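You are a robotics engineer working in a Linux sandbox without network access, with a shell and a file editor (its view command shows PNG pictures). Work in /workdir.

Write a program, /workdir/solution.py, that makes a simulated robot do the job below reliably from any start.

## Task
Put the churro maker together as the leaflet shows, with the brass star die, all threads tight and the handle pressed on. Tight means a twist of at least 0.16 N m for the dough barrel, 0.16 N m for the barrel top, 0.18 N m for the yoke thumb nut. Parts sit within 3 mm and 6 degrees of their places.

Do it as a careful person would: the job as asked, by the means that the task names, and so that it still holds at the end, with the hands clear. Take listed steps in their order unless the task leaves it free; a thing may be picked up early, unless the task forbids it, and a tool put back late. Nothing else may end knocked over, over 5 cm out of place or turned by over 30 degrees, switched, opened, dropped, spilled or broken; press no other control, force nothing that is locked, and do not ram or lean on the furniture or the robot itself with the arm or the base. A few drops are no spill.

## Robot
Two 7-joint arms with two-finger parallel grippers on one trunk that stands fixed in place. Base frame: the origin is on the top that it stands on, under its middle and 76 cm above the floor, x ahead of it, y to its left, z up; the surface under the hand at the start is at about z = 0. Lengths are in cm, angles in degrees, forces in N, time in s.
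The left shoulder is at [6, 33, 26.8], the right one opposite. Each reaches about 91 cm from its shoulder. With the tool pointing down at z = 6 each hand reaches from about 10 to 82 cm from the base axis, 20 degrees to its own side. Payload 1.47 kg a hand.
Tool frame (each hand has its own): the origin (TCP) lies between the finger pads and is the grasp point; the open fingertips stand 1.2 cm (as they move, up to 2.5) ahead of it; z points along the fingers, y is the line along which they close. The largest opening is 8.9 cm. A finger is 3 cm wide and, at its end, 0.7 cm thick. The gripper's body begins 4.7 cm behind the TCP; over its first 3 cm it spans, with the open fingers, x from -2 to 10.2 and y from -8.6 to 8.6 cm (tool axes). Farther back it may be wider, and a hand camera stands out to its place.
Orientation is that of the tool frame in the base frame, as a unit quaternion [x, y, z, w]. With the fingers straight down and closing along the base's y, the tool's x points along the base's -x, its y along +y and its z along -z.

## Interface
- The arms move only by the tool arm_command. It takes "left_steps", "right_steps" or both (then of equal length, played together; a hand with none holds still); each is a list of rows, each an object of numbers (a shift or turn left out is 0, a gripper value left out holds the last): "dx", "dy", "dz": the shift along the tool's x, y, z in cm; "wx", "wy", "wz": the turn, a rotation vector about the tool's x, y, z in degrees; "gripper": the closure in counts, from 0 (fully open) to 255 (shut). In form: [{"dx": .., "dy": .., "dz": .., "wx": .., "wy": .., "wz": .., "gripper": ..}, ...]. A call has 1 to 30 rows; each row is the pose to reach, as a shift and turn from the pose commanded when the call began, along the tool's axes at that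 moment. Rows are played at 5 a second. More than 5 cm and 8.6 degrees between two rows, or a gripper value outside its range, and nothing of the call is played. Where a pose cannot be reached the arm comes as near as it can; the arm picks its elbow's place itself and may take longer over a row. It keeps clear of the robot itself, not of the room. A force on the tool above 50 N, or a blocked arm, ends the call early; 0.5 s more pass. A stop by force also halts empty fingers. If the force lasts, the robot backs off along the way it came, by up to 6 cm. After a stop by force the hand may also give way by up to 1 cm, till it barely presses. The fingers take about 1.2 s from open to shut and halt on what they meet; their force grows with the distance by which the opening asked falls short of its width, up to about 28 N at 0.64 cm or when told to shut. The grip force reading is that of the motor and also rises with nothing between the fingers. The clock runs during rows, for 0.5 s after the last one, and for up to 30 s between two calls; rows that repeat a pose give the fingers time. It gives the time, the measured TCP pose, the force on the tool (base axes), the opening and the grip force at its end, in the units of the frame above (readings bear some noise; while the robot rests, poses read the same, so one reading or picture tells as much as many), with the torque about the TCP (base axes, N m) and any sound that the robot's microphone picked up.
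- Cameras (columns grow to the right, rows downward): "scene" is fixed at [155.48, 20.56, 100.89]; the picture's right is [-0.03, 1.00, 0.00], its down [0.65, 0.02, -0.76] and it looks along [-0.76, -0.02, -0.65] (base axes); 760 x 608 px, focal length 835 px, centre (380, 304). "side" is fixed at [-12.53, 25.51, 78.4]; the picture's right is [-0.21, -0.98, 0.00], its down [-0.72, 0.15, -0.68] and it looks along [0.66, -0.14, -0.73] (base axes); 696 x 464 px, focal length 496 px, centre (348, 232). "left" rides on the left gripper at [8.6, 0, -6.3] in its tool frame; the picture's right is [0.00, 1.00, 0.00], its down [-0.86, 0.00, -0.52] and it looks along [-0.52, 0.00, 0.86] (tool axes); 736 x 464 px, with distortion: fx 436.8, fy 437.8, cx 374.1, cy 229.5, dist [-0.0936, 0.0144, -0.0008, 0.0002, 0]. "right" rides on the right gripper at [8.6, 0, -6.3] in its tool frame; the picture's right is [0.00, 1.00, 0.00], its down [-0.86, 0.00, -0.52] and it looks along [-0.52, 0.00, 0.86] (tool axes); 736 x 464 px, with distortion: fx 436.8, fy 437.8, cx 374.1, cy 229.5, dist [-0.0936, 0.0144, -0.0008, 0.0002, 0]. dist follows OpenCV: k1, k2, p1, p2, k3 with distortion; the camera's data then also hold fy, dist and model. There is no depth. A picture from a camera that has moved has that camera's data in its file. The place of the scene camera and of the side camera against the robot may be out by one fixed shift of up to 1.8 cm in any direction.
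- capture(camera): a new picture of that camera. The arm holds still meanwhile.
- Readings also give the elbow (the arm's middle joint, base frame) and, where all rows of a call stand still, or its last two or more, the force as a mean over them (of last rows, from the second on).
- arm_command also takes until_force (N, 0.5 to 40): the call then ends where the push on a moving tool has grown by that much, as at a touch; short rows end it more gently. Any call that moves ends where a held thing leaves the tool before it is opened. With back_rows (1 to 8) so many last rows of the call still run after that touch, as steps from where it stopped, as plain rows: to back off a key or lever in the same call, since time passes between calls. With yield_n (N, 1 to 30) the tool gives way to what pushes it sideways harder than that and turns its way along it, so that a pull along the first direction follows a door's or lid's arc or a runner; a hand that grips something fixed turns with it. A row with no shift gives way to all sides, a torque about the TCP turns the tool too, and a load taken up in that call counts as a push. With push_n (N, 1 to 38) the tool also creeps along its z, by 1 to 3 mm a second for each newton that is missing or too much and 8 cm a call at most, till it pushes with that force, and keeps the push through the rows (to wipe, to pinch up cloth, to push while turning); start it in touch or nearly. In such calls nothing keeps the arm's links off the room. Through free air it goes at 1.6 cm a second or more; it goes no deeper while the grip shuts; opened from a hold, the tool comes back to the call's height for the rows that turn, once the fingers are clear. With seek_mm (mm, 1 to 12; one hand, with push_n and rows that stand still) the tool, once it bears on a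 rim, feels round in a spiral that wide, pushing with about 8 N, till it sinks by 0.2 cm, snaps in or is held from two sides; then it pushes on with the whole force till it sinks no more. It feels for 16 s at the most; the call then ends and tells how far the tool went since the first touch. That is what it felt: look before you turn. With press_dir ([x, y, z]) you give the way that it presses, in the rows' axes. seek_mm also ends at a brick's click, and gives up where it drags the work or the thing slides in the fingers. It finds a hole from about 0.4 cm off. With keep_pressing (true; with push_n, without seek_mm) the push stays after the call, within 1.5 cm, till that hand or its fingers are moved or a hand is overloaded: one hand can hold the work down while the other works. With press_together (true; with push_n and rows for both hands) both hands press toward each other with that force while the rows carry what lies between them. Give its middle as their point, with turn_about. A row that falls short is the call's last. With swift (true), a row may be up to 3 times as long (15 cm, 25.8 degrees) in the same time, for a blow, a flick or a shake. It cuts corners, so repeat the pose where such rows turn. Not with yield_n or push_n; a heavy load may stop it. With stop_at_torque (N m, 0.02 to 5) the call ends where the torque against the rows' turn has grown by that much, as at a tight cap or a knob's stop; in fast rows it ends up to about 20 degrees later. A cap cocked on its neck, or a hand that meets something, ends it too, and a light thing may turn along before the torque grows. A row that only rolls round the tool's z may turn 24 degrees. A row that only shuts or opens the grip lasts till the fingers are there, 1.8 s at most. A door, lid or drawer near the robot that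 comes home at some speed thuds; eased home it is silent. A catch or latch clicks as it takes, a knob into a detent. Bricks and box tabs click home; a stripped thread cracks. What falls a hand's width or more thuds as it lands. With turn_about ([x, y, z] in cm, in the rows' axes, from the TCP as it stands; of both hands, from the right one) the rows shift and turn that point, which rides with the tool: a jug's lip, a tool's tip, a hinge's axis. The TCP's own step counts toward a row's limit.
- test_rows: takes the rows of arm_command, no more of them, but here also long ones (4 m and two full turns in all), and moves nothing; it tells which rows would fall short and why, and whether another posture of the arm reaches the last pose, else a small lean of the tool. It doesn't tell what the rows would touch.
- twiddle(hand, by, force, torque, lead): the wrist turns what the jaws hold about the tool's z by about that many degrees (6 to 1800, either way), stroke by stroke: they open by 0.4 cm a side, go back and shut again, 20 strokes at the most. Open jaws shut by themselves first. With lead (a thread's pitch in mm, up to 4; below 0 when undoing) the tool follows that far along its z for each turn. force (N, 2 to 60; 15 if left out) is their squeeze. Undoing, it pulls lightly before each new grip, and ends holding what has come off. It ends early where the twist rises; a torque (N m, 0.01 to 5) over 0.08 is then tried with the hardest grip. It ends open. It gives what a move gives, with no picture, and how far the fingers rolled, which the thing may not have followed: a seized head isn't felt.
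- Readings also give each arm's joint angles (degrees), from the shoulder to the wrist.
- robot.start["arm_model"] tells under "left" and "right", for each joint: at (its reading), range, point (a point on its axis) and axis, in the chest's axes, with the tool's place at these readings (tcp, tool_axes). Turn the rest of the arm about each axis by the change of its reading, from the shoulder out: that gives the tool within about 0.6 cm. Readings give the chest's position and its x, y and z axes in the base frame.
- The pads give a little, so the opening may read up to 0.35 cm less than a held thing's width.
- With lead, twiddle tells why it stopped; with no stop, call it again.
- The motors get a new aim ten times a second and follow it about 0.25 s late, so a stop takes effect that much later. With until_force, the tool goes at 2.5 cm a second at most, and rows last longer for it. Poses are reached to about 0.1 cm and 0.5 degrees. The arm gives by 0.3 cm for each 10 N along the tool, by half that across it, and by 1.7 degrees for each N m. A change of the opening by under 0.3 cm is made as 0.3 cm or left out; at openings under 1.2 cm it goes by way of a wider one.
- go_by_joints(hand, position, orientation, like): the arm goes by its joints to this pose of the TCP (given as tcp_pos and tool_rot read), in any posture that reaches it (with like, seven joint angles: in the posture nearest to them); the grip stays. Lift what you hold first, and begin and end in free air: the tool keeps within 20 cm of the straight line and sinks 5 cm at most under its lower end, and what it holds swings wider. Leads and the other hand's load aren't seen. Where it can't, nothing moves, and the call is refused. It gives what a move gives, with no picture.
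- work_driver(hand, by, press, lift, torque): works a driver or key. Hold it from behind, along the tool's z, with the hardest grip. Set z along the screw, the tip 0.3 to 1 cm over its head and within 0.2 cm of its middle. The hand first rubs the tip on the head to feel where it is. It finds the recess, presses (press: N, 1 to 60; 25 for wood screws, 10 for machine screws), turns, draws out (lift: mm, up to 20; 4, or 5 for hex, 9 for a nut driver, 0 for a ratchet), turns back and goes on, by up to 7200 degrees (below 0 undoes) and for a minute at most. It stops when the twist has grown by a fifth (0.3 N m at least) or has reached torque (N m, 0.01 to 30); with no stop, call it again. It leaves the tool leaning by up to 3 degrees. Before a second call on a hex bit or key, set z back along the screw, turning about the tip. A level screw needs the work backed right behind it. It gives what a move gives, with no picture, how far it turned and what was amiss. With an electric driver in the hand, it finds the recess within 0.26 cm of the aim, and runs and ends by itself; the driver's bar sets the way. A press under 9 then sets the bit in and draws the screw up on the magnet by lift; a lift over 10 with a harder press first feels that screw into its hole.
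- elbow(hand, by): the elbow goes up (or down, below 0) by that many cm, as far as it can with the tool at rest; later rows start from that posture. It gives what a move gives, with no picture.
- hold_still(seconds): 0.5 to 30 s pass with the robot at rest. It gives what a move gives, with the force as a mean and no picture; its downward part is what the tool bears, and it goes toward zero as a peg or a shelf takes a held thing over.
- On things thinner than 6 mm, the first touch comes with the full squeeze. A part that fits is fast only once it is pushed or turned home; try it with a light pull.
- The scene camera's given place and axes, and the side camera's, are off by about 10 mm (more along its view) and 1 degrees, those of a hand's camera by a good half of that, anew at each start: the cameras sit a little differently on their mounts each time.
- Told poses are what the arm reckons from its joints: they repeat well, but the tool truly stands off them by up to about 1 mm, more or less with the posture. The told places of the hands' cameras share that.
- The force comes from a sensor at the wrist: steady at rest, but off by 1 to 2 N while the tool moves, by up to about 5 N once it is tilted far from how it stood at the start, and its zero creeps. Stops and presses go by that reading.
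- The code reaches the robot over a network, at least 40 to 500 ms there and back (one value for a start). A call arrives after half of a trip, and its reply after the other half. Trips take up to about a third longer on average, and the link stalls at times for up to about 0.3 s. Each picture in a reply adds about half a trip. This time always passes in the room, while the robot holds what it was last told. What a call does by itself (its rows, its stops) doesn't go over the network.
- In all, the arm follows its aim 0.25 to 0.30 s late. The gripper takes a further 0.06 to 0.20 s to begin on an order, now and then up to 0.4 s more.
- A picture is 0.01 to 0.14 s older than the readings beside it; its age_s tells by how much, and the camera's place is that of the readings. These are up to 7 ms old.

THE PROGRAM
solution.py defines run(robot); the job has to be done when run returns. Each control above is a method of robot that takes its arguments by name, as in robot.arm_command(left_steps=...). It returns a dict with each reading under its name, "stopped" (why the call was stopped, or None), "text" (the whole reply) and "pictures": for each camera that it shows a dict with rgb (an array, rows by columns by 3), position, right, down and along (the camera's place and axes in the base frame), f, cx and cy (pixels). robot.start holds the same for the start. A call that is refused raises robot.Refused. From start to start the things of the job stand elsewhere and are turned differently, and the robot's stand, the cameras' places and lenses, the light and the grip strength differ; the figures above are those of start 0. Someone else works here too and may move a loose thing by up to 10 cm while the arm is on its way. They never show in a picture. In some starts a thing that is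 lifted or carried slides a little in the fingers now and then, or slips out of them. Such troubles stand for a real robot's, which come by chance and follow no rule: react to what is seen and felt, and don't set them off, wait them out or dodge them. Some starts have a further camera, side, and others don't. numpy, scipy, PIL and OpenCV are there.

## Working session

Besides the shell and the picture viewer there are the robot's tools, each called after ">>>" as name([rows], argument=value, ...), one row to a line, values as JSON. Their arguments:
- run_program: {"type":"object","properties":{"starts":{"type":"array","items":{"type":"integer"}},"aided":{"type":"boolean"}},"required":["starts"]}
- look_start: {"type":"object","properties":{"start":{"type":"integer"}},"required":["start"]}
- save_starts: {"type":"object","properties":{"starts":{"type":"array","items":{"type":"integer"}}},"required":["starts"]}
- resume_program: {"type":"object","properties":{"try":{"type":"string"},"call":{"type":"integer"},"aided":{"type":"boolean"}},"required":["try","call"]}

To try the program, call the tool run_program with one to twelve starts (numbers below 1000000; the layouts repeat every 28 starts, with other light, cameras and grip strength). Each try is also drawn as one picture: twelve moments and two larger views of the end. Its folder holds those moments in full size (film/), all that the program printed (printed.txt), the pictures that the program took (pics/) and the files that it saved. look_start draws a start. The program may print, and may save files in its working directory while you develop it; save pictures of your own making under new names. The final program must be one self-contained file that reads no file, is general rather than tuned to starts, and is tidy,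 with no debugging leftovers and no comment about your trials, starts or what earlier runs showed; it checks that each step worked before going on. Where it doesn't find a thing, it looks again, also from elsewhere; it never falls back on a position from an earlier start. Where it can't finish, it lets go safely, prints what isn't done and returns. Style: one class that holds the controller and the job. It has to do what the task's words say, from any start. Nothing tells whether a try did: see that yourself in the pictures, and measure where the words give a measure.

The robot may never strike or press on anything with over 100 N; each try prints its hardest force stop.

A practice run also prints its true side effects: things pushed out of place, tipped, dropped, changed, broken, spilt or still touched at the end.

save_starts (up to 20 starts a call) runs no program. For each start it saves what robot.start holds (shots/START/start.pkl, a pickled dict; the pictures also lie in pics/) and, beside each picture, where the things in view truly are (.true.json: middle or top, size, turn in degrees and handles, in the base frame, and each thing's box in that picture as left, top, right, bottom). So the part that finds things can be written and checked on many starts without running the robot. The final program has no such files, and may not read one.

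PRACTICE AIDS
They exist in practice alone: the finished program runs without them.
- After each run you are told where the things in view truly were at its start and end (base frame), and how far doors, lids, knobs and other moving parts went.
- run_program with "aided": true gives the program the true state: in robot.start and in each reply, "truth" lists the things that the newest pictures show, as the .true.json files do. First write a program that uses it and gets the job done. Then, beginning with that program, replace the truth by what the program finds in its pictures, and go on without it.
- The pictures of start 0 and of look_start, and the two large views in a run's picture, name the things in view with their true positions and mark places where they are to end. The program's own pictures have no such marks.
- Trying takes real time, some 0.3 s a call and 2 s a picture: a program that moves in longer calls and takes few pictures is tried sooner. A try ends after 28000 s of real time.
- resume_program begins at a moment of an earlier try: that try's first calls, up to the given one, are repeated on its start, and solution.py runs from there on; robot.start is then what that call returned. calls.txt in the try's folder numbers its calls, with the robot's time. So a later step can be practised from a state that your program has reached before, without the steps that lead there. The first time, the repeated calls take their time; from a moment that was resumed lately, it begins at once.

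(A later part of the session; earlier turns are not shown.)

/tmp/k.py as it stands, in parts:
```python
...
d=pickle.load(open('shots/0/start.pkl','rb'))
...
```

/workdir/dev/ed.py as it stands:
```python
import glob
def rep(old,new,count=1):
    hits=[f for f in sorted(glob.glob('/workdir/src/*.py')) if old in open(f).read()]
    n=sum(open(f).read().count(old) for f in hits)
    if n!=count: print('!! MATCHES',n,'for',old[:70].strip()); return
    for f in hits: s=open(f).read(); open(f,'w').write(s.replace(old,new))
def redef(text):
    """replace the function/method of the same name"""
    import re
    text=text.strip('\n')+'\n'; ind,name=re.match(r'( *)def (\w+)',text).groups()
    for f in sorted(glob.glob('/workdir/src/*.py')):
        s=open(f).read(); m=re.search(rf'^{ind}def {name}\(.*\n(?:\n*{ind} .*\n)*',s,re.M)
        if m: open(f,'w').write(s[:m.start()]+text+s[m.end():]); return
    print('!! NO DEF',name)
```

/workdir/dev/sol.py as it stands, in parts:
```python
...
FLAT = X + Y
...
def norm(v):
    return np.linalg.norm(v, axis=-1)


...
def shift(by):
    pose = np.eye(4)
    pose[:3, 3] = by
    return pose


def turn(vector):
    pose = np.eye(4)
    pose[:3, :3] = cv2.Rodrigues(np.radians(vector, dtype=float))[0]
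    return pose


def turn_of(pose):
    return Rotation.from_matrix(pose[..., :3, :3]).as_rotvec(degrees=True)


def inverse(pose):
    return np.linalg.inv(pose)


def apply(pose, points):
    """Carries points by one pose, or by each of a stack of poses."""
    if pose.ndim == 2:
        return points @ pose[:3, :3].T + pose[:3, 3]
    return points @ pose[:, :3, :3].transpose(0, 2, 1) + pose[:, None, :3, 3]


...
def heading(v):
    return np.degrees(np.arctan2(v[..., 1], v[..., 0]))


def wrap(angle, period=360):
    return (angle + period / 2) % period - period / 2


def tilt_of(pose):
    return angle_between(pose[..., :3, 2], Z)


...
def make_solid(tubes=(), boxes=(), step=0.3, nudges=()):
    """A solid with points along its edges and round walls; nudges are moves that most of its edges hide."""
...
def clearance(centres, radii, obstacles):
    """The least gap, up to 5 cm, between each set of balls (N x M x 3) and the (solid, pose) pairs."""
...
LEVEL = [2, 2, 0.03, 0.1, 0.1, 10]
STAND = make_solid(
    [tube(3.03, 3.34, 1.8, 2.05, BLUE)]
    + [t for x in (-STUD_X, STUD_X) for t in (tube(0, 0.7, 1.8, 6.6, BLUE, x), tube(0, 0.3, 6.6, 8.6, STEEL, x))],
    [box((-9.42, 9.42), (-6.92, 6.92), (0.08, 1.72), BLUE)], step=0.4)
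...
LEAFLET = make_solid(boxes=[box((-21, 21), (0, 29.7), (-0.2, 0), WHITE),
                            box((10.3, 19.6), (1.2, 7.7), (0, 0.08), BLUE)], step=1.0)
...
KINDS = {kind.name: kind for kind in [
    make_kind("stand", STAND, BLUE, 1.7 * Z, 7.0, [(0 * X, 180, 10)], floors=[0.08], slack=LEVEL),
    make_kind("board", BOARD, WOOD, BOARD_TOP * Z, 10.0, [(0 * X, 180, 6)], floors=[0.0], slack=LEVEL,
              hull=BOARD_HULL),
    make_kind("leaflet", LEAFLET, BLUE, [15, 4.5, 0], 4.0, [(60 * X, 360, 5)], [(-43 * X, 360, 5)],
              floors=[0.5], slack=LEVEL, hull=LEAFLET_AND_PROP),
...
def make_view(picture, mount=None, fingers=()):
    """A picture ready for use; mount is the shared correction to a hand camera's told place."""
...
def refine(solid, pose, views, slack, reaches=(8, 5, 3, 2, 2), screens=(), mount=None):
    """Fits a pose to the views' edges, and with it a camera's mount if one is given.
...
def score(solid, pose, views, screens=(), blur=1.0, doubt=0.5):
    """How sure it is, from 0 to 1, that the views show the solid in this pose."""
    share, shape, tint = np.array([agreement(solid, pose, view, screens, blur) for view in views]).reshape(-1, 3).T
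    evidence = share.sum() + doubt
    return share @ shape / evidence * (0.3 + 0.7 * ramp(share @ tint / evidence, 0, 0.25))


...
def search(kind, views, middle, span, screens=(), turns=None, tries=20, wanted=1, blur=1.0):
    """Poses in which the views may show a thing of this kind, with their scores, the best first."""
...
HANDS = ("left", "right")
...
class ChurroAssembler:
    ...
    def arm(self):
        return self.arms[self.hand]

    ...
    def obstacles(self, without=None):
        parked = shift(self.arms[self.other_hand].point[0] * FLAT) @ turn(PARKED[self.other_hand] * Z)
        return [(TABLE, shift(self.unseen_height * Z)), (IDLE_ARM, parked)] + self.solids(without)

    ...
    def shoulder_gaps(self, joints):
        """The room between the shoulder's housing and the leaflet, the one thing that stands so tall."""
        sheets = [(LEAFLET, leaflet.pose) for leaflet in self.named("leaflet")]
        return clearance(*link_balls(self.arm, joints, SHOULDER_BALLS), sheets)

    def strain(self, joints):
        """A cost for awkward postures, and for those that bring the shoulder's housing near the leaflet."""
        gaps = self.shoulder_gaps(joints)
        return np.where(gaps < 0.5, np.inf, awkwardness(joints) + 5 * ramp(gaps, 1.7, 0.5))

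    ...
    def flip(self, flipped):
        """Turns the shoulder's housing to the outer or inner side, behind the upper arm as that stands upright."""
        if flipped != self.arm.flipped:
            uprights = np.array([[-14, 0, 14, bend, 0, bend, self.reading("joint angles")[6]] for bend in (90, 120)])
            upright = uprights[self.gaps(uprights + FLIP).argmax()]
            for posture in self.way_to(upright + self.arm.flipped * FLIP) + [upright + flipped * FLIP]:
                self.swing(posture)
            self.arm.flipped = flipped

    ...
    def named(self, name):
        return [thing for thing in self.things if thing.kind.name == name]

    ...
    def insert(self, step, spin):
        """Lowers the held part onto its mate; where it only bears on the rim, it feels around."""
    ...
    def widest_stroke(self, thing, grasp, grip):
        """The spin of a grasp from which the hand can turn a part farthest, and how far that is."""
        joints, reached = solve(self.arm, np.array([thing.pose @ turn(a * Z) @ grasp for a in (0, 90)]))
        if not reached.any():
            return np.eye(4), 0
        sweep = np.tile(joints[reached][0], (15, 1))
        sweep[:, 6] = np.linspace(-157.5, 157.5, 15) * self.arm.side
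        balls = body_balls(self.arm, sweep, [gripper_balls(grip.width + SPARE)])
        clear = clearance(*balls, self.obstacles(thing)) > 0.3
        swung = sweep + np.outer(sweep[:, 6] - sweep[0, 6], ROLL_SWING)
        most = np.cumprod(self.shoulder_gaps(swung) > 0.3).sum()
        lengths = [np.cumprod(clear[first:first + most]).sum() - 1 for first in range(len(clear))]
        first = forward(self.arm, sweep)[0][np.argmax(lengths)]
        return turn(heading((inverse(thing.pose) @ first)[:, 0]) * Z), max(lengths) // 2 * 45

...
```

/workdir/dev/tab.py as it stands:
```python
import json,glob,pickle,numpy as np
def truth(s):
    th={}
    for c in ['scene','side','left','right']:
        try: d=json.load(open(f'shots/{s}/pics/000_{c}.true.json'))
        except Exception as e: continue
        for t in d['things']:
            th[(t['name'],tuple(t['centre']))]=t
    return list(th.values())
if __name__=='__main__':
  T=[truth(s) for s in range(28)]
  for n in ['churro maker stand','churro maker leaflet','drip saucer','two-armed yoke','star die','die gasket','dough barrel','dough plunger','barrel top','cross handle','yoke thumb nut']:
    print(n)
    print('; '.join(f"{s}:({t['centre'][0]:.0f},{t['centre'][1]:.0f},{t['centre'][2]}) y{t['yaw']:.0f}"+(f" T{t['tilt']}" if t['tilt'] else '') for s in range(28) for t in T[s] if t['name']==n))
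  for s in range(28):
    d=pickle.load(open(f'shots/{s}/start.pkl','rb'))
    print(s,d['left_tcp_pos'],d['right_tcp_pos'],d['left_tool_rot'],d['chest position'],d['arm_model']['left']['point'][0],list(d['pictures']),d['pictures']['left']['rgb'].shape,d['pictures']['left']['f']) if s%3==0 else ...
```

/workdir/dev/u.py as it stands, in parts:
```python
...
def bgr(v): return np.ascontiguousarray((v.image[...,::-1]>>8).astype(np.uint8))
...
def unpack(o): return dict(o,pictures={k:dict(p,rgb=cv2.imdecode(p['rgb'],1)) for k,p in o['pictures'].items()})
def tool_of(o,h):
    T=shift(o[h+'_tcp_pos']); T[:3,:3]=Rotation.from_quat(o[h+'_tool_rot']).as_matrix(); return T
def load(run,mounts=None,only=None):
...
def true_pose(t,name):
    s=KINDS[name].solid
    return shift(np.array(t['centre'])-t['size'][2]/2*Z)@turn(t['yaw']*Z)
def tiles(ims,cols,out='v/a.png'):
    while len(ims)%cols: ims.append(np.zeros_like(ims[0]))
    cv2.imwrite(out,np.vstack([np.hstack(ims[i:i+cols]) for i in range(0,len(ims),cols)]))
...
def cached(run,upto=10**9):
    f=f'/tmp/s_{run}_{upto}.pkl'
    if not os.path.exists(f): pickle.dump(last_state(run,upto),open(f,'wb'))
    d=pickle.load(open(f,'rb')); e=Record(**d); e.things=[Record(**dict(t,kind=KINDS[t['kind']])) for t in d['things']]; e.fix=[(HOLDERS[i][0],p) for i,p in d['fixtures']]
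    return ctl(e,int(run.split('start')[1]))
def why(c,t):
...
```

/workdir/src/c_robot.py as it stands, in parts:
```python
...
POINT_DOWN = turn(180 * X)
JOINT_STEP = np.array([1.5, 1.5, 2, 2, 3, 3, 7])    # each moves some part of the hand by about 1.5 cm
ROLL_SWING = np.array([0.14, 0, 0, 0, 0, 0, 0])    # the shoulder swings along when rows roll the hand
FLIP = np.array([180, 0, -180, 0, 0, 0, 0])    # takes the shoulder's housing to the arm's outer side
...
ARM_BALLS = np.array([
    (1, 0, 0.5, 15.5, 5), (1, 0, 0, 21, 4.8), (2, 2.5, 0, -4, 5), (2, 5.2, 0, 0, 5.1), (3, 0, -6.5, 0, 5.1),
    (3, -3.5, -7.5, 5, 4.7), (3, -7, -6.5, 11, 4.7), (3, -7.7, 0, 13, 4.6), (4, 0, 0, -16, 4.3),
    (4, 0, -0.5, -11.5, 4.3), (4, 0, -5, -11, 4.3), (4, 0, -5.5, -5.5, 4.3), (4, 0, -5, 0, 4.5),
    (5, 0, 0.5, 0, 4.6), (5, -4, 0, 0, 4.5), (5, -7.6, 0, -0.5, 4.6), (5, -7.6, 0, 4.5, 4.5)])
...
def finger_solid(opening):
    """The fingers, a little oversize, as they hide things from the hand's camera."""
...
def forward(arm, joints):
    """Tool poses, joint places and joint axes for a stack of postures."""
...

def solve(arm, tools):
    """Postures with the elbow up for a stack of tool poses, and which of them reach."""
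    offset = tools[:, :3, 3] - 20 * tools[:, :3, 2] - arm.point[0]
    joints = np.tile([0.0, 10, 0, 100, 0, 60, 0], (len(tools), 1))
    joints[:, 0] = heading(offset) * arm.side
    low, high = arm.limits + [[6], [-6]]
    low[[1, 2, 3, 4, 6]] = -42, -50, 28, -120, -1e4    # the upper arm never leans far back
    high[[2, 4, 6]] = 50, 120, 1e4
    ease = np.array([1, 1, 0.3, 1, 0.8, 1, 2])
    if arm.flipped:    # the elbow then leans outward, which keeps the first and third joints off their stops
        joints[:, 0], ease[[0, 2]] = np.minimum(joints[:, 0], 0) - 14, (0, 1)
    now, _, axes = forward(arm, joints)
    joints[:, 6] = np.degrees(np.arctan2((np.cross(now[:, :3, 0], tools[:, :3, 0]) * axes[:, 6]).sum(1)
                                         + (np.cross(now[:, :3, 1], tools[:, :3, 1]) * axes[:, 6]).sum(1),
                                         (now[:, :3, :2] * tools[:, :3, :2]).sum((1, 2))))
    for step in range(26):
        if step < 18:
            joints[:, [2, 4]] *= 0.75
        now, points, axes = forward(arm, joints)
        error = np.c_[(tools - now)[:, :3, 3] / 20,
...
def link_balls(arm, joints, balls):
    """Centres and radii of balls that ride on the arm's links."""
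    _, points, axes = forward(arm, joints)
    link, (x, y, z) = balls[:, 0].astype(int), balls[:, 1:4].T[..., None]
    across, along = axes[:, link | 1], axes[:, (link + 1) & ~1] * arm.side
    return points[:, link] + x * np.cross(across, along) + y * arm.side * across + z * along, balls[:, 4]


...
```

```bash
cd /workdir; cut -c1-500 v/f1.txt; cat > /tmp/a.py <<'E'
import sys; sys.path.insert(0,'/workdir/dev')
from u import *
c=cached('025_start240',160); c.hand='left'
for p in([81.5,12.2,4],[83.6,30.4,3.4],[55,0,12]):
  h=heading(p-c.arm.point[0])
  T=np.array([shift(p)@turn(h*Z)@turn(-l*Y)@POINT_DOWN for l in(15,30,45)])
  for f in(0,1):
    c.arm.flipped=bool(f); q,ok=solve(c.arm,T)
    for a,b,g,e,s,ga in zip(q,ok,c.shoulder_gaps(q),norm((forward(c.arm,q)[0]-T)[:,:3,3]),c.strain(q),clearance(*link_balls(c.arm,q,ARM_BALLS),c.obstacles())): print(p,a.round(),b,f'{g:.1f} err{e:.2f} strain{s:.1f} arm{ga:.1f}')
E
python3 /tmp/a.py
```

```text
[81.5, 12.2, 4] [15. 75.  0. 34.  0. 56. -0.] True -3.6 err0.00 straininf arm-1.5
[81.5, 12.2, 4] [15. 59.  0. 70.  0. 21. -0.] True -1.0 err0.00 straininf arm2.3
[81.5, 12.2, 4] [15. 59.  0. 82. -0. -6. -0.] True -0.8 err0.00 straininf arm2.5
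[81.5, 12.2, 4] [ 166.  -69. -130.   66.  -65.   64.   26.] False 2.8 err10.38 strain1.7 arm-1.2
[81.5, 12.2, 4] [ 166.  -74. -130.   64.  -74.   39.   33.] False 1.4 err2.62 strain3.2 arm-2.5
[81.5, 12.2, 4] [ 166.  -69. -140.   72.  -94.   18.   60.] True 2.8 err0.01 strain2.3 arm-2.1
[83.6, 30.4, 3.4] [ 2. 70.  0. 43.  0. 52. -0.] True -2.9 err0.00 straininf arm-0.2
[83.6, 30.4, 3.4] [ 2. 59.  0. 72.  0. 19. -0.] True -1.2 err0.00 straininf arm2.9
[83.6, 30.4, 3.4] [ 2. 58.  0. 84. -0. -7. -0.] True -1.2 err0.00 straininf arm3.0
[83.6, 30.4, 3.4] [ 166.  -78. -132.   40.  -53.   60.   15.] True 0.1 err0.01 straininf arm-4.0
[83.6, 30.4, 3.4] [ 166.  -62. -157.   70.  -39.   24.   22.] True 4.8 err0.01 strain1.5 arm1.6
[83.6, 30.4, 3.4] [ 166.  -62. -165.   74.  -76.    4.   61.] True 4.9 err0.01 strain2.7 arm1.7
[55, 0, 12] [ 34.  21.   0. 113.   0.  31.  -0.] True 5.0 err0.00 strain0.0 arm5.0
[55, 0, 12] [ 34.  18.   0. 127.   0.   5.  -0.] True 5.0 err0.00 strain0.8 arm5.0
[55, 0, 12] [ 34.  21.   0. 135.  -0. -21.   0.] True 5.0 err0.00 strain1.0 arm5.0
[55, 0, 12] [ 166.  -33. -130.  111.  -42.   39.   27.] False 5.0 err3.02 strain0.9 arm5.0
[55, 0, 12] [ 166.  -27. -134.  121.  -60.   16.   45.] True 5.0 err0.01 strain1.1 arm5.0
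[55, 0, 12] [ 166.  -36. -130.  130.   60.  -36.  -71.] False 5.0 err15.58 strain2.2 arm5.0
```

```bash
cd /workdir; cut -c1-500 v/f1.txt; grep -E "^  #(273|380|420|597) " runs/025_start240/log.txt | cut -c1-110; cat > /tmp/a.py <<'E'
import sys; sys.path.insert(0,'/workdir/dev')
from u import *
c=cached('025_start240',160); c.hand='left'
for a in c.arms.values(): a.flipped=False
why(c,c.named('thumb nut')[0])
def fix(T,q,j1):
    f=lambda v:(lambda N:np.r_[(N-T)[:3,3],turn_of(N@inverse(T))/3])(forward(c.arm,np.r_[j1,v][None])[0][0])
    r=least_squares(f,q[1:]); return np.r_[j1,r.x],r.cost<1e-3
for p in([81,12.2,4],[83.6,30.4,3.4]):
  h=heading(p-c.arm.point[0])
  for l in(30,45):
    T=shift(p)@turn(h*Z)@turn(-l*Y)@POINT_DOWN; q0=solve(c.arm,T[None])[0][0]; print(p,l)
    for d in(1,-1):
      q=q0
      for j in np.arange(q0[0],q0[0]+d*40,d*5):
        q,ok=fix(T,q,j)
        if not ok: break
        qf=q*[1,-1,1,1,1,1,1]+FLIP
        print(f'{j:.0f}/{q[1]:.0f}/{q[2]:.0f}: {c.shoulder_gaps(q[None])[0]:.1f} F{c.shoulder_gaps(qf[None])[0]:.1f} a{clearance(*link_balls(c.arm,q[None],ARM_BALLS),[(LEAFLET,c.named("leaflet")[0].pose)])[0]:.1f}',end=' | ')
      print()
E
python3 /tmp/a.py
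```

```text
  #273 arm l t473 p[51.62,-4.92,11.41] q[-2,44,55,93,-40,64,-134] F[1.8,2.1,0.0] Tz0.03 w2.57/25.9 
  #380 arm l t648 p[58.14,5.57,11.44] q[-11,40,50,94,-35,62,-111] F[0.7,3.5,0.0] Tz0.03 w2.57/25.9 
  #420 arm l t724 p[58.13,5.56,11.45] q[-6,37,42,95,-28,59,-76] F[-1.4,2.3,1.2] Tz0.01 w2.48/24.6 
  #597 arm l t1023 p[54.76,0.44,18.55] q[-7,35,53,91,-30,69,-158] F[1.9,-0.2,-0.1] Tz-0.03 w4.64/25.8 
thumb nut [ 1.    0.    0.04 -0.04  0.01  1.   81.66 12.13  0.06]
  left inf alone 0.7 -leaflet 0.9
  right inf alone inf
  spots [[44.0, 12.0, 0.0], [40.0, 3.0, 0.0], [34.0, -7.0, 1.0]]
[81, 12.2, 4] 30
16/58/0: -0.8 F2.4 a3.6 | 21/59/-7: -0.8 F2.1 a3.5 | 26/60/-14: -0.7 F1.6 a3.3 | 31/61/-22: -0.6 F0.8 a3.0 | 36/64/-30: -0.5 F-0.1 a2.5 | 41/67/-40: -0.3 F-1.1 a1.7 | 46/72/-52: -0.8 F-2.4 a0.6 | 51/81/-68: -1.7 F-4.1 a-1.1 | 
16/58/0: -0.8 F2.4 a3.6 | 11/59/7: -0.9 F2.7 a3.6 | 6/60/14: -1.1 F3.0 a3.5 | 1/61/22: -1.5 F3.2 a3.3 | -4/64/30: -1.8 F3.3 a2.9 | -9/67/40: -2.2 F2.6 a0.8 | -14/73/52: -2.9 F1.8 a-1.4 | -19/81/68: -4.1 F0.7 a-3.8 | 
[81, 12.2, 4] 45
16/58/0: -0.7 F2.6 a3.8 | 21/58/-1: -0.7 F2.1 a3.6 | 26/59/-6: -0.7 F1.7 a3.4 | 31/61/-14: -0.5 F0.9 a3.1 | 36/62/-22: -0.2 F0.1 a2.8 | 41/65/-31: 0.0 F-0.7 a2.3 | 46/68/-40: 0.1 F-1.6 a1.6 | 51/72/-50: -0.3 F-2.6 a0.6 | 
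16/58/0: -0.7 F2.6 a3.8 | 11/58/1: -0.9 F2.8 a3.7 | 6/59/6: -1.1 F3.0 a3.5 | 1/61/14: -1.4 F3.3 a3.4 | -4/62/22: -1.7 F3.6 a3.2 | -9/65/31: -2.0 F3.4 a1.5 | -14/68/40: -2.2 F3.1 a-0.8 | -19/72/50: -2.7 F2.7 a-3.5 | 
[83.6, 30.4, 3.4] 30
2/59/0: -1.2 F3.6 a3.9 | 7/59/-7: -0.9 F3.0 a3.6 | 12/60/-14: -1.1 F2.3 a3.3 | 17/62/-21: -1.3 F1.5 a2.9 | 22/64/-30: -1.6 F0.7 a2.3 | 27/67/-40: -2.0 F-0.3 a1.6 | 32/73/-51: -2.3 F-1.6 a0.5 | 37/81/-67: -2.6 F-3.3 a-1.0 | 
2/59/0: -1.2 F3.6 a3.9 | -3/59/7: -1.4 F4.2 a4.0 | -8/60/14: -1.6 F4.7 a4.1 | -13/62/21: -1.8 F4.8 a2.9 | -18/64/30: -2.0 F4.8 a1.2 | -23/67/40: -2.1 F4.7 a-1.3 | -28/73/51: -2.3 F4.7 a-4.2 | -33/81/67: -2.8 F4.7 a-2.9 | 
[83.6, 30.4, 3.4] 45
2/58/0: -1.2 F3.7 a4.0 | 7/59/-0: -1.0 F3.0 a3.6 | 12/60/-6: -1.1 F2.3 a3.3 | 17/61/-14: -1.3 F1.6 a2.9 | 22/63/-22: -1.4 F0.9 a2.6 | 27/65/-31: -1.6 F0.2 a2.1 | 32/68/-40: -1.6 F-0.6 a1.4 | 37/73/-50: -1.6 F-1.7 a0.6 | 
2/58/0: -1.2 F3.7 a4.0 | -3/59/0: -1.4 F4.2 a4.0 | -8/60/6: -1.6 F4.7 a4.1 | -13/61/14: -1.8 F4.9 a3.1 | -18/63/22: -1.9 F5.0 a1.4 | -23/65/31: -2.0 F5.0 a-0.4 | -28/68/40: -2.1 F5.0 a-2.2 | -33/73/50: -2.1 F5.0 a-2.7 | 
```

```bash
cd /workdir; grep -E "^  #(26[0-9]|27[0-9]) " runs/025_start240/log.txt | grep -v capt | cut -c1-75; grep -E "^  #(58[5-9]|59[0-9]) " runs/025_start240/log.txt | grep -v capt | cut -c1-75; cat > /tmp/a.py <<'E'
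import sys; sys.path.insert(0,'/workdir/dev')
from u import *
import re
for run in('025_start249','025_start246','023_start194'):
    c=cached(run,70); c.hand='left'; L=c.named('leaflet')[0]; print(run,apply(L.pose,np.array([[-21,29.7,0],[21,29.7,0.]])).round().tolist())
    M=re.findall(r'#(\d+) (\S+) l t\d+ p(\S+) q(\[[^]]*\])',open('runs/'+run+'/log.txt').read())
    g=c.shoulder_gaps(np.array([eval(m[3]) for m in M],float))
    for i in np.argsort(g)[:4]: print('  ',M[i],round(g[i],1))
E
python3 /tmp/a.py
```

```text
  #260 arm l t450 p[51.6,-4.94,17.45] q[37,26,3,91,-1,62,-8] F[0.3,0.1,0.1]
  #261 arm l t451 p[51.61,-4.93,17.43] q[37,26,3,91,-1,62,-8] F[0.3,0.2,0.0
  #262 go_ l t454 p[51.56,-4.94,20.06] q[38,25,2,88,-1,67,-115] F[0.4,0.0,0
  #264 go_ l t458 p[51.55,-4.98,20.08] q[42,25,-2,88,1,67,-1] F[0.3,0.1,0.0
  #266 go_ l t461 p[51.57,-4.94,20.05] q[40,25,0,88,0,67,115] F[0.6,0.3,0.1
  #268 go_ l t464 p[51.49,-4.91,17.07] q[40,26,-1,91,1,63,157] F[0.4,0.3,0.
  #270 arm l t465 p[51.56,-4.97,16.06] q[41,27,-1,92,0,61,158] F[0.4,0.2,0.
  #271 arm l t468 p[51.51,-5.02,11.6] q[41,30,-1,95,0,55,158] F[0.3,0.1,0.0
  #272 arm l t470 p[51.58,-4.99,11.59] q[41,30,-1,95,0,55,157] F[3.1,0.4,0.
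  #273 arm l t473 p[51.62,-4.92,11.41] q[-2,44,55,93,-40,64,-134] F[1.8,2.1
  #274 arm l t474 p[51.6,-4.95,11.39] q[-4,46,58,93,-43,66,-156] F[1.9,3.0,
  #275 arm l t475 p[51.48,-5.07,11.56] q[-4,46,58,93,-43,66,-156] F[0.5,0.4
  #276 arm l t478 p[51.5,-5.07,11.51] q[38,30,2,95,-1,54,133] F[0.3,0.3,0.1
  #277 arm l t480 p[51.55,-5.06,11.55] q[38,30,2,95,-1,54,133] F[2.4,0.0,0.
  #278 arm l t484 p[51.65,-4.99,11.34] q[-4,46,58,93,-42,65,-158] F[4.2,-1.
  #279 arm l t485 p[51.54,-4.99,11.45] q[-4,46,58,93,-42,65,-158] F[0.4,0.2
  #585 go_ l t998 p[54.84,0.45,30.49] q[35,22,-2,75,1,82,114] F[0.7,0.5,0.0
  #587 go_ l t1000 p[54.81,0.45,24.49] q[36,23,-2,84,1,73,157] F[1.0,0.6,0.
  #589 arm l t1001 p[54.72,0.28,23.53] q[36,23,-2,86,1,71,157] F[0.9,0.5,-0
  #590 arm l t1005 p[54.8,0.43,18.99] q[36,24,-3,91,1,64,157] F[0.9,0.3,0.0
  #591 arm l t1006 p[54.83,0.39,18.99] q[36,24,-2,91,1,65,157] F[1.6,-0.6,0
  #592 arm l t1010 p[54.79,0.42,18.75] q[-5,33,50,91,-27,68,-141] F[1.7,-0.
  #593 arm l t1012 p[54.79,0.42,18.74] q[-7,35,53,90,-29,69,-157] F[1.9,-0.
  #594 arm l t1014 p[54.79,0.41,18.82] q[-7,35,53,90,-29,69,-157] F[0.7,0.7
  #595 arm l t1017 p[54.84,0.45,18.81] q[34,24,0,92,0,64,139] F[0.8,0.6,0.0
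  #596 arm l t1018 p[54.8,0.43,18.8] q[34,24,0,92,0,64,139] F[-0.3,0.5,0.5]
  #597 arm l t1023 p[54.76,0.44,18.55] q[-7,35,53,91,-30,69,-158] F[1.9,-0.
  #598 arm l t1025 p[54.83,0.48,18.64] q[-7,35,53,90,-29,69,-158] F[0.8,0.6
  #599 arm l t1028 p[54.83,0.48,18.63] q[34,24,0,92,0,64,139] F[0.7,0.6,0.3
025_start249 [[35.0, 36.0, 1.0], [28.0, -6.0, 1.0]]
   ('1', 'arm', '[33.48,62.13,36.06]', '[-36,-15,-9,110,-2,84,135]') -0.0
   ('246', 'arm', '[53.38,6.25,11.34]', '[-18,34,54,107,-33,56,-158]') 0.6
   ('237', 'arm', '[53.42,6.22,11.58]', '[-18,33,54,107,-32,57,-156]') 0.6
   ('238', 'arm', '[53.42,6.22,11.58]', '[-18,33,54,107,-32,57,-156]') 0.6
025_start246 [[9.0, -12.0, 26.0], [18.0, 29.0, 26.0]]
   ('151', 'arm', '[49.83,-15.7,11.42]', '[16,57,55,71,-45,74,-157]') 0.5
   ('150', 'arm', '[49.83,-15.7,11.41]', '[16,57,55,71,-45,74,-157]') 0.5
   ('162', 'arm', '[49.84,-15.71,11.16]', '[16,57,55,71,-45,74,-159]') 0.5
   ('163', 'arm', '[49.86,-15.71,11.18]', '[16,57,55,71,-45,74,-159]') 0.5
023_start194 [[11.0, 17.0, 26.0], [33.0, 53.0, 26.0]]
   ('210', 'arm', '[78.2,17.7,4.38]', '[17,51,-5,82,-27,23,-127]') 0.7
   ('211', 'arm', '[78.2,17.68,4.38]', '[17,51,-5,81,-28,23,-127]') 0.7
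   ('606', 'arm', '[65.61,36.2,3.72]', '[-1,38,-2,96,1,46,123]') 0.9
   ('605', 'arm', '[65.62,36.21,3.73]', '[-1,38,-2,96,1,46,122]') 0.9
```

```bash
cd /workdir; python3 - <<'E'
import sys; sys.path.insert(0,'/workdir/dev')
from ed import *
rep('''def solve(arm, tools):
    """Postures with the elbow up for a stack of tool poses, and which of them reach."""''','''def solve(arm, tools, first=None):
    """Postures for a stack of tool poses, and which of them reach: elbow up, or with the first joint as given."""''')
rep('''        joints[:, 0], ease[[0, 2]] = np.minimum(joints[:, 0], 0) - 14, (0, 1)
''','''        first = np.minimum(joints[:, 0] - 12, -6)
    if first is not None:
        joints[:, 0], ease[[0, 2]], low[2], high[2] = first, (0, 1), -80, 80
''')
rep("ROLL_SWING = np.array([0.14, 0, 0, 0, 0, 0, 0])    # the shoulder swings along when rows roll the hand","ROLL_SWING = 0.145    # the first joint swings along by this share when rows roll the hand")
rep('''        swung = sweep + np.outer(sweep[:, 6] - sweep[0, 6], ROLL_SWING)
        most = np.cumprod(self.shoulder_gaps(swung) > 0.3).sum()
''','''        tools = forward(self.arm, sweep)[0]
        swung, _ = solve(self.arm, tools, sweep[:, 0] + ROLL_SWING * (sweep[:, 6] - sweep[0, 6]))
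        most = np.cumprod(self.shoulder_gaps(swung) > 0.7).sum()
''')
rep('''        first = forward(self.arm, sweep)[0][np.argmax(lengths)]
        return turn(heading((inverse(thing.pose) @ first)[:, 0]) * Z), max(lengths) // 2 * 45''','''        return turn(heading((inverse(thing.pose) @ tools[np.argmax(lengths)])[:, 0]) * Z), max(lengths) // 2 * 45''')
rep("[[-14, 0, 14, bend","[[-10, 0, 10, bend")
E
(timeout 560 python3 dev/m.py 44 > v/f1.txt 2>&1 &)
cat > dev/leaf.py <<'E'
# leaf.py RUNS: leaflet fits from the recorded survey views
from u import *
def first_views(run):
    V=[];M=None;R=pickle.load(open(f'runs/{run}/rec00.pkl','rb'))
    for name,k,o in R:
        if name=='state': M=k['mounts']; break
    M=M or {'left':np.eye(4)}
    for name,k,o in R:
        if name=='state' or isinstance(o,str): continue
        if 'left_tcp_pos' in o: st=o
        if name=='capture':
            h=k['camera']; p=unpack(o)['pictures'][h]
            v=make_view(p,M[h],[(finger_solid(st[h+'_opening']),tool_of(st,h))]) if h in HANDS else make_view(p); v.hand=h; V.append(v)
            if sum(v.hand in HANDS for v in V)==6: break
    return [v for v in V if v.hand not in HANDS],[v for v in V if v.hand in HANDS]
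if __name__=='__main__':
  for run in sys.argv[1:]:
    O,V=first_views(run); kind=KINDS['leaflet']; T=truth(int(run.split('start')[1])%28); mid=np.array([t for t in T if t['name'].endswith('stand')][0]['centre'])*FLAT
    for g in [[v] for v in O]+[V]:
        for s,p in search(kind,g,mid,75,turns=kind.usual+kind.unusual,tries=6,blur=2)[:2]:
            q=refine(LEAFLET,p,V,LEVEL,(25,18,12,8,5,3,3,2)); print(g[0].hand,f'{s:.2f}+{score(LEAFLET,q,V,doubt=.1):.2f}',apply(q,LEAFLET.centre),round(tilt_of(q)),round(heading(q[:,0])))
    tiles([cv2.resize(bgr(v),(400,270)) for v in O+V],4)
E
python3 dev/leaf.py 025_start249;  cut -c1-700 v/f1.txt
```

```text
scene 0.35+0.04 [68.68 -4.7  10.74] 43 166
scene 0.20+0.01 [ 64.3  -19.99  10.74] 43 160
side 0.35+0.04 [68.89 -6.2  10.74] 43 169
side 0.22+0.00 [ -1.87 -52.34  13.44] 60 -16
left 0.08+0.54 [20.87 16.55 10.72] 43 -99
left 0.06+0.06 [62.94 -7.48 10.74] 43 166
```

View /workdir/v/a.png

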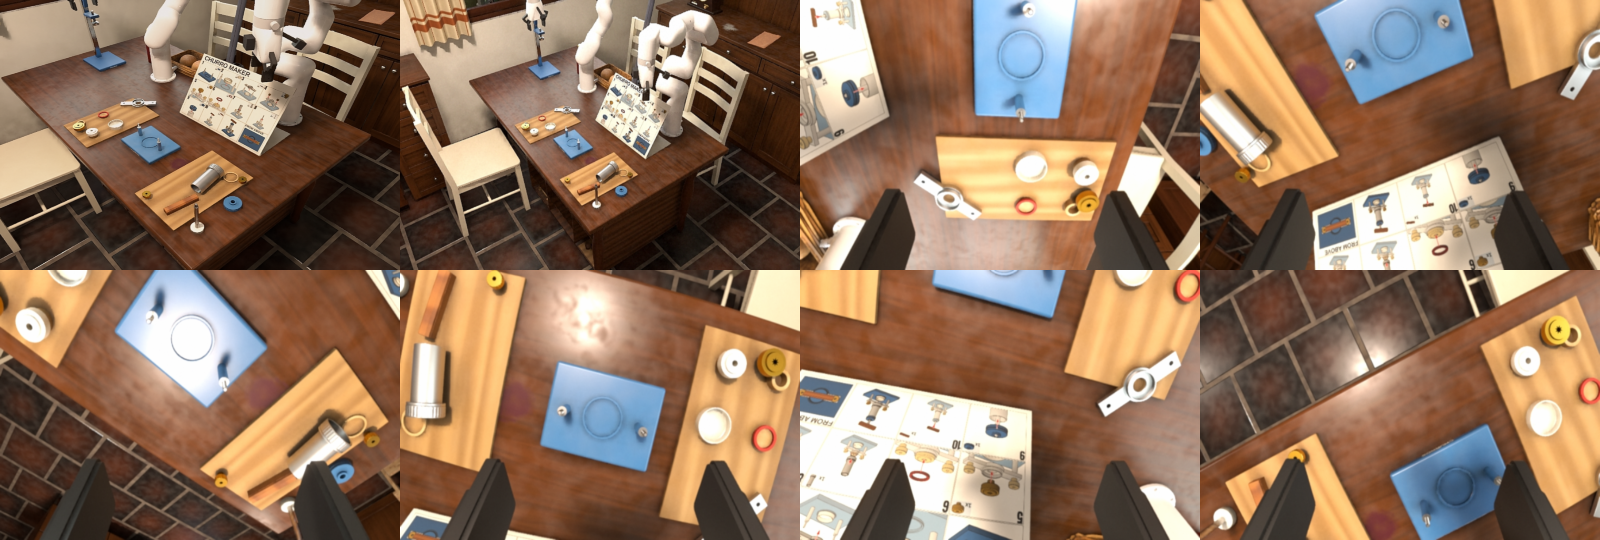

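```bash
cd /workdir; cut -c1-700 v/f1.txt; cat > /tmp/a.py <<'E'
import sys; sys.path.insert(0,'/workdir/dev')
from leaf import *
for run in sys.argv[1:]:
    run=run[5:]; O,V=first_views(run); kind=KINDS['leaflet']; n=int(run.split('start')[1])%28; T=truth(n); mid=np.array([t for t in T if t['name'].endswith('stand')][0]['centre'])*FLAT
    tl=[t['centre'] for t in T if t['name'].endswith('leaflet')] or [[22.1,17.1,13.3]]; s_=f'{run[9:]}/{n}'
    for turns in(kind.usual,kind.unusual):
      s_+=' |'
      for g in [[v] for v in O]+[V]:
        for s,p in search(kind,g,mid,75,turns=turns,tries=6,blur=2)[:1]:
            q=refine(LEAFLET,p,V,LEVEL,(25,18,12,8,5,3,3,2)); e=norm(apply(q,LEAFLET.centre)-tl[0]); s_+=f' {s*100:.0f}+{100*score(LEAFLET,q,V,doubt=.1):.0f}{"*"*int(e<4)}'
    print(s_,flush=True)
E
(timeout 570 python3 /tmp/a.py runs/025* runs/019_start103 > v/f1.txt 2>&1 &); timeout 570 python3 /tmp/a.py runs/024* runs/023_start1{74,75,76,78,94}; sleep 5; cat v/f1.txt
```

```text
170/2 | 53+8 58+75* 14+24 | 31+0 35+0 6+6
172/4 | 57+9 44+15* 27+71* | 28+1 30+7 9+7
177/9 | 52+75* 55+73* 32+75* | 32+2 37+47 5+11
179/11 | 36+60* 58+47 28+64* | 31+7 45+58 7+7
180/12 | 44+79* 27+3 10+13 | 40+7 32+0 7+7
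181/13 | 49+7 57+12* 41+72* | 32+17 39+0 6+16
182/14 | 34+21* 53+11* 45+71* | 32+2 27+4 12+13
183/15 | 53+14* 54+63* 8+13 | 33+5 33+7 6+5
185/17 | 42+62* 60+63* 19+52 | 35+27 27+5 5+3
217/21 | 40+22 57+72* 41+71* | 29+0 32+0 9+13
174/6 | 60+61* 63+61* 12+55 | 32+1 40+5 10+7
175/7 | 58+26 65+76* 11+72* | 22+4 34+4 11+10
176/8 | 63+59* 53+33* 5+7 | 34+2 31+0 4+4
178/10 | 54+66* 21+0 12+66* | 23+0 32+6 5+16
194/26 | 50+43 55+18* 27+20 | 33+11 38+14 6+5
44 sim272 cpu77 saucer:l0.2 0/0 | yoke:r5.1 15/15* | yoke:l0.2 0/0 | Trying again: the thumb nut can't be gripped where it seems to lie. | Trying again: the thumb nut can't be gripped where it seems to lie. | Trying again: the thumb nut can't be gripped where it seems to lie. | Trying again: the thumb nut can't be gripped where it seems to lie. | Trying again: th246/22 | 59+72* 60+72* 7+8 | 32+47 33+0 11+10
248/24 | 58+30* 56+52* 7+21 | 38+0 32+62 7+6
249/25 | 17+0 31+1 7+8 | 35+4 37+0 8+54*
251/27 | 44+20 47+58* 9+53 | 35+8 41+18 9+10
103/19 | 32+13 26+0 15+17 | 43+57* 34+5 29+27
an't be gripped where it seems to lie. | Trying again: the thumb nut can't be gripped where it seems to lie. | Trying again: the thumb nut can't be gripped where it seems to lie. | Trying again: the thumb nut can't be gripped where it seems to lie. | Trying again: the thumb nut can't be gripped where it seems to lie. | Trying again: the thumb nut can't be gripped where it seems to lie. | Trying again: the thumb nut can't be gripped where it seems to lie. | Giving up: the thumb nut didn't get into its place. Not fitted: thumb nut, thumb nut, star
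```

```bash
cd /workdir; cat > dev/leaf2.py <<'E'
from leaf import *
def true_leaf(n):
    t=([t for t in truth(n) if t['name'].endswith('leaflet')] or [dict(centre=[22.1,17.1,13.3],yaw=81)])[0]; return np.array(t['centre']),t['yaw']
def err(q,n):
    c,y=true_leaf(n); d=apply(turn(-y*Z),apply(q,LEAFLET.centre)-c); return f'({d[0]:.1f},{d[1]:.1f},{wrap(heading(q[:,0])-y,180):.0f}{"F"*int(tilt_of(q)<50)})'
if __name__=='__main__':
  for run in sys.argv[1:]:
    run=run[5:]; O,V=first_views(run); kind=KINDS['leaflet']; n=int(run.split('start')[1])%28; t0=time.process_time()
    st=true_pose([t for t in truth(n) if t['name'].endswith('stand')][0],'stand'); mid=st[:3,3]
    for v in O:
        for _,p in search(KINDS['stand'],[v],45*X,70,tries=5,blur=1.5):
            if norm((st-p)[:3,3])<7: v.told=shift((st-p)[:3,3])@v.told
    fits=[]; t0=time.process_time()
    for turns,g in product((kind.usual,kind.unusual),[[v] for v in O]+[V]):
        for s,p in search(kind,g,mid,60,[(STAND,st)],turns=turns,tries=10,blur=2)[:3]:
            q=refine(LEAFLET,p,O+V,LEVEL,(25,18,12,8,5,3,3,2)); fits.append((score(LEAFLET,q,O,blur=3,doubt=.1),score(LEAFLET,q,V,doubt=.1,blur=1.5),q,s,p))
    fits.sort(key=lambda f:-f[0]-f[1]); b=fits[0]; o=[f for f in fits if norm((f[2]-b[2])[:3,3])>2][0]
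    print(f'{run[9:]}/{n}',*[f'{f[0]*100:.0f}+{f[1]*100:.0f}{err(f[2],n)}' for f in(b,o)],sum(norm((f[2]-b[2])[:3,3])<2 for f in fits),f'cpu{time.process_time()-t0:.0f}',flush=True)
E
(timeout 570 python3 dev/leaf2.py runs/025* runs/019_start103 > v/f2.txt 2>&1 &); timeout 570 python3 dev/leaf2.py runs/024* runs/023_start1{74,75,76,78,94}; sleep 5; cat v/f2.txt
```

```text
170/2 69+71(0.1,-2.2,1) 47+39(5.8,-16.9,0) 4 cpu4
172/4 52+69(0.3,-2.4,0) 60+37(-0.7,1.6,3F) 4 cpu4
177/9 72+77(0.0,-2.0,-0) 49+56(-10.0,1.3,-0F) 4 cpu4
179/11 64+69(0.2,-2.1,1) 61+39(-2.1,1.4,3F) 4 cpu4
180/12 71+83(-0.0,-2.1,-0) 30+46(8.0,-16.9,-1) 3 cpu5
181/13 62+56(0.2,-2.2,0) 63+26(-2.3,1.6,4F) 4 cpu4
182/14 60+74(0.4,-2.2,0) 38+17(4.5,-15.8,-1) 4 cpu4
183/15 62+67(0.1,-2.3,0) 34+46(2.5,-17.0,-0) 3 cpu5
185/17 67+72(0.1,-2.3,0) 52+60(-1.6,1.1,0F) 3 cpu4
217/21 69+78(0.1,-2.2,-0) 51+62(4.1,1.2,-0F) 4 cpu5
174/6 89+56(-0.4,-2.0,1) 46+61(-8.5,1.2,0F) 3 cpu4
175/7 89+73(-0.3,-2.3,-0) 43+7(-22.2,-21.0,1F) 4 cpu4
176/8 80+65(-0.0,-2.1,-0) 56+10(-11.9,-50.8,-88F) 4 cpu4
178/10 82+68(0.3,-2.2,0) 41+8(-12.0,8.4,-49F) 4 cpu4
194/26 76+68(0.1,-2.3,0) 50+35(-3.7,1.4,3F) 3 cpu5
224/0 62+62(0.2,-2.0,0) 58+65(-0.5,1.3,-0F) 5 cpu5
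225/1 61+74(0.0,-2.2,0) 55+33(-2.4,1.2,3F) 4 cpu4
227/3 63+61(0.2,-2.1,-0) 36+13(-14.2,3.3,-28F) 3 cpu4
229/5 77+74(0.2,-2.2,0) 36+44(-2.0,-16.9,-0) 4 cpu4
240/16 76+74(0.0,-2.2,1) 44+0(-7.4,4.6,4F) 3 cpu4
242/18 62+69(0.2,-2.0,0) 58+42(-1.9,1.7,2F) 3 cpu4
243/19 66+37(-0.1,1.4,1F) 64+32(0.2,-2.9,2) 1 cpu4
244/20 69+78(-0.0,-2.2,0) 60+17(-2.4,0.4,8F) 4 cpu4
246/22 87+76(0.0,-2.2,-0) 56+36(-2.0,1.3,0F) 2 cpu5
248/24 69+62(-0.0,-2.1,0) 53+65(-3.6,1.3,0F) 4 cpu4
249/25 73+68(-0.0,-2.2,-0) 63+55(-1.7,1.1,-0F) 2 cpu5
251/27 62+36(0.4,-1.5,3) 36+51(-4.5,-16.9,0) 3 cpu4
103/19 47+66(0.1,0.4,1F) 37+33(6.7,3.4,-1) 1 cpu4
```

```bash
cd /workdir; python3 - <<'E'
s=open('dev/leaf2.py').read()
s=s.replace("q=refine(LEAFLET,p,O+V,LEVEL,(25,18,12,8,5,3,3,2)); fits.append((score(LEAFLET,q,O,blur=3,doubt=.1),score(LEAFLET,q,V,doubt=.1,blur=1.5),q,s,p))",
"""for first in (O,O+V):
              q=refine(LEAFLET,refine(LEAFLET,p,first,LEVEL,(25,18,12,8)),O+V,LEVEL,(12,8,5,3,3,2)); fits.append((score(LEAFLET,q,O,blur=3,doubt=.1),score(LEAFLET,q,V,doubt=.1,blur=1.5),q,score(PATCH,q,O+V,blur=3),p))""")
s=s.replace("-f[0]-f[1]","-f[0]-f[1]-f[3]").replace("{err(f[2],n)}","+{f[3]*100:.0f}{err(f[2],n)}").replace("def err","PATCH=make_solid(boxes=LEAFLET.boxes[1:],step=.5)\ndef err")
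open('dev/leaf2.py','w').write(s)
E
(timeout 570 python3 dev/leaf2.py runs/025* runs/019_start103 runs/022* > v/f2.txt 2>&1 &); timeout 570 python3 dev/leaf2.py runs/024* runs/023* | cut -d' ' -f1-4 | paste - - ; sleep 25; cut -d' ' -f1-4 v/f2.txt | paste - -
```

```text
170/2 71+68+67(0.1,-2.2,1) 47+41+17(5.4,-16.9,0) 8	172/4 52+69+60(0.3,-2.4,0) 64+18+45(-0.0,-0.2,1) 9
177/9 72+77+77(0.1,-2.0,0) 49+56+9(-10.0,1.3,-0F) 8	179/11 64+70+66(0.2,-2.1,1) 59+39+14(-1.9,1.4,2F) 9
180/12 71+83+71(-0.0,-2.1,-0) 30+47+16(7.7,-16.9,-0) 6	181/13 71+44+63(-0.2,-1.7,2) 64+31+23(-2.1,1.6,2F) 8
182/14 60+74+62(0.4,-2.2,0) 36+32+14(2.5,-16.8,-1) 7	183/15 64+68+62(-0.0,-2.3,-0) 45+31+22(-10.6,-2.6,4) 7
185/17 67+72+60(0.1,-2.3,0) 53+61+11(-1.3,1.1,0F) 6	217/21 69+77+75(0.1,-2.2,0) 53+65+21(3.5,1.2,-0F) 8
168/0 73+53+72(0.5,-2.1,1) 56+16+40(-2.8,1.1,6F) 6	169/1 68+43+60(0.4,-2.2,-0) 50+60+12(2.6,1.1,-0F) 8
171/3 73+54+67(0.0,-1.8,1) 66+36+12(-1.4,1.3,-0F) 5	173/5 55+75+63(0.2,-2.1,0) 52+49+45(-5.9,-2.0,-0) 6
174/6 89+55+76(-0.4,-2.0,1) 45+61+12(-8.5,1.2,0F) 6	175/7 89+73+78(-0.3,-2.3,-0) 46+7+7(-22.4,-21.4,3F) 8
176/8 80+65+78(0.0,-2.1,-0) 57+10+20(-11.9,-50.9,-88F) 8	178/10 82+68+76(0.3,-2.2,0) 36+4+25(-0.7,-14.8,-65) 8
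184/16 82+62+73(-0.2,-2.3,1) 51+51+12(0.2,1.0,1F) 6	189/21 88+78+78(-0.1,-2.1,-0) 65+65+13(-2.3,1.3,-0F) 8
191/23 61+72+61(0.2,-2.2,0) 64+30+15(-1.7,1.6,5F) 10	194/26 76+67+73(0.1,-2.3,0) 54+36+16(-3.2,1.3,2F) 6
224/0 70+67+70(0.7,-1.3,-0) 57+67+11(-0.4,1.3,-0F) 10	225/1 61+75+61(-0.0,-2.2,0) 56+59+12(-2.3,1.2,0F) 8
227/3 63+63+65(0.2,-2.1,-0) 40+4+20(0.5,-5.7,4F) 7	229/5 77+74+79(0.2,-2.2,0) 37+44+8(-2.0,-16.9,-0) 8
240/16 77+74+68(0.0,-2.2,1) 43+0+11(-7.3,4.7,4F) 6	242/18 62+69+68(0.2,-2.0,0) 63+67+21(-1.6,1.4,0F) 6
243/19 64+38+22(-0.1,1.4,1F) 67+33+17(0.1,-2.6,1) 2	244/20 69+78+67(-0.0,-2.2,0) 61+14+34(-2.6,0.8,8F) 8
246/22 87+76+82(0.0,-2.2,-0) 49+36+44(-4.4,-2.2,-0) 4	248/24 69+61+73(-0.0,-2.1,0) 57+66+13(-3.0,1.3,0F) 8
249/25 73+68+74(-0.0,-2.2,-0) 63+55+13(-1.7,1.1,-0F) 4	251/27 68+35+69(0.7,-1.0,1) 43+34+35(-3.4,-1.1,1) 7
103/19 47+67+25(0.1,0.4,0F) 33+46+15(6.9,3.7,-0) 2	144/4 60+78+54(0.0,-2.2,-0) 41+53+15(-10.7,1.2,-0F) 10
145/5 66+65+73(0.1,-2.1,0) 56+64+14(-7.3,1.3,-0F) 8	149/9 80+80+70(-0.0,-2.3,-0) 25+9+32(-13.3,-20.7,-88) 8
152/12 60+79+65(0.0,-2.1,-0) 37+34+17(8.2,-17.0,-1) 8	156/16 66+20+65(0.8,-1.4,3) 55+30+22(-0.7,1.4,5F) 8
157/17 72+78+73(0.1,-1.9,1) 70+59+18(-0.6,1.4,1F) 6	161/21 66+80+70(0.1,-2.2,0) 66+37+18(-1.2,1.5,4F) 6
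162/22 70+50+73(0.4,-2.1,0) 25+34+11(9.1,-17.1,-0) 4	163/23 71+70+70(0.4,-2.3,1) 67+33+15(-3.2,1.0,3F) 8
164/24 66+77+76(0.2,-2.1,0) 49+16+13(-13.6,10.6,-53F) 8	165/25 58+51+72(0.3,-2.0,-0) 51+45+18(-0.8,1.6,2F) 6
166/26 71+74+71(-0.0,-2.1,-0) 44+7+13(-9.0,5.7,3F) 10	
```

```bash
cd /workdir; python3 - <<'E'
s=open('dev/leaf2.py').read()
s=s.replace("for first in (O,O+V):","for first in (O+V,V):").replace("q=refine(LEAFLET,refine(LEAFLET,p,first,LEVEL,(25,18,12,8)),O+V,LEVEL,(12,8,5,3,3,2))","q=p=refine(LEAFLET,p,first,LEVEL,(25,18,12,8,5,3,3,2))")
s=s.replace("print(f'{run[9:]}/{n}',","print(f'{run[9:]}/{n}',f'{(b[0]+b[1]+b[3])*33:.0f}>{(o[0]+o[1]+o[3])*33:.0f}{err(b[2],n)}',")
open('dev/leaf2.py','w').write(s)
E
(timeout 570 python3 dev/leaf2.py runs/025* runs/019_start103 runs/022* > v/f2.txt 2>&1 &); timeout 570 python3 dev/leaf2.py runs/024* runs/023* | cut -d' ' -f1-2 | paste - - - -; sleep 25; cut -d' ' -f1-2 v/f2.txt | paste - - - -
```

```text
170/2 68>42(0.1,-2.2,1)	172/4 61>44(0.0,-2.4,-0)	177/9 74>43(0.1,-2.0,0)	179/11 66>45(0.2,-2.2,1)
180/12 74>31(-0.0,-2.1,-0)	181/13 63>38(-0.1,-2.3,-0)	182/14 65>24(0.3,-2.3,0)	183/15 64>34(0.0,-2.3,0)
185/17 66>42(0.1,-2.3,0)	217/21 73>43(0.1,-2.2,-0)	168/0 65>36(0.5,-2.1,0)	169/1 59>41(0.2,-2.3,0)
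171/3 67>42(0.1,-2.3,-0)	173/5 64>49(0.1,-2.1,-0)	174/6 73>39(-0.4,-2.0,1)	175/7 79>20(-0.3,-2.3,-0)
176/8 73>28(-0.0,-2.1,-0)	178/10 75>22(0.2,-2.2,-0)	184/16 73>37(0.0,-2.4,0)	189/21 80>47(-0.1,-2.1,-0)
191/23 64>46(0.2,-2.3,0)	194/26 72>40(0.1,-2.3,0)		
224/0 66>44(0.1,-2.1,-0)	225/1 64>42(0.0,-2.2,0)	227/3 63>21(0.2,-2.2,-0)	229/5 76>29(0.2,-2.2,-0)
240/16 72>18(0.0,-2.2,1)	242/18 66>50(0.2,-2.0,0)	243/19 41>38(-0.1,1.4,1F)	244/20 71>37(-0.0,-2.2,0)
246/22 80>43(0.0,-2.2,-0)	248/24 67>45(-0.0,-2.1,0)	249/25 71>44(0.0,-2.3,-0)	251/27 59>38(0.2,-2.2,0)
103/19 46>31(0.1,0.4,1F)	144/4 64>40(0.0,-2.2,-0)	145/5 67>46(0.1,-2.1,0)	149/9 76>23(0.1,-2.3,-0)
152/12 67>29(0.0,-2.1,-0)	156/16 49>39(0.6,-1.4,2)	157/17 74>49(0.1,-1.9,1)	161/21 71>40(0.1,-2.2,0)
162/22 64>23(0.0,-2.2,-0)	163/23 70>47(0.4,-2.3,1)	164/24 73>26(0.2,-2.1,0)	165/25 63>42(0.0,-2.1,-0)
166/26 71>21(0.0,-2.1,-0)			
```

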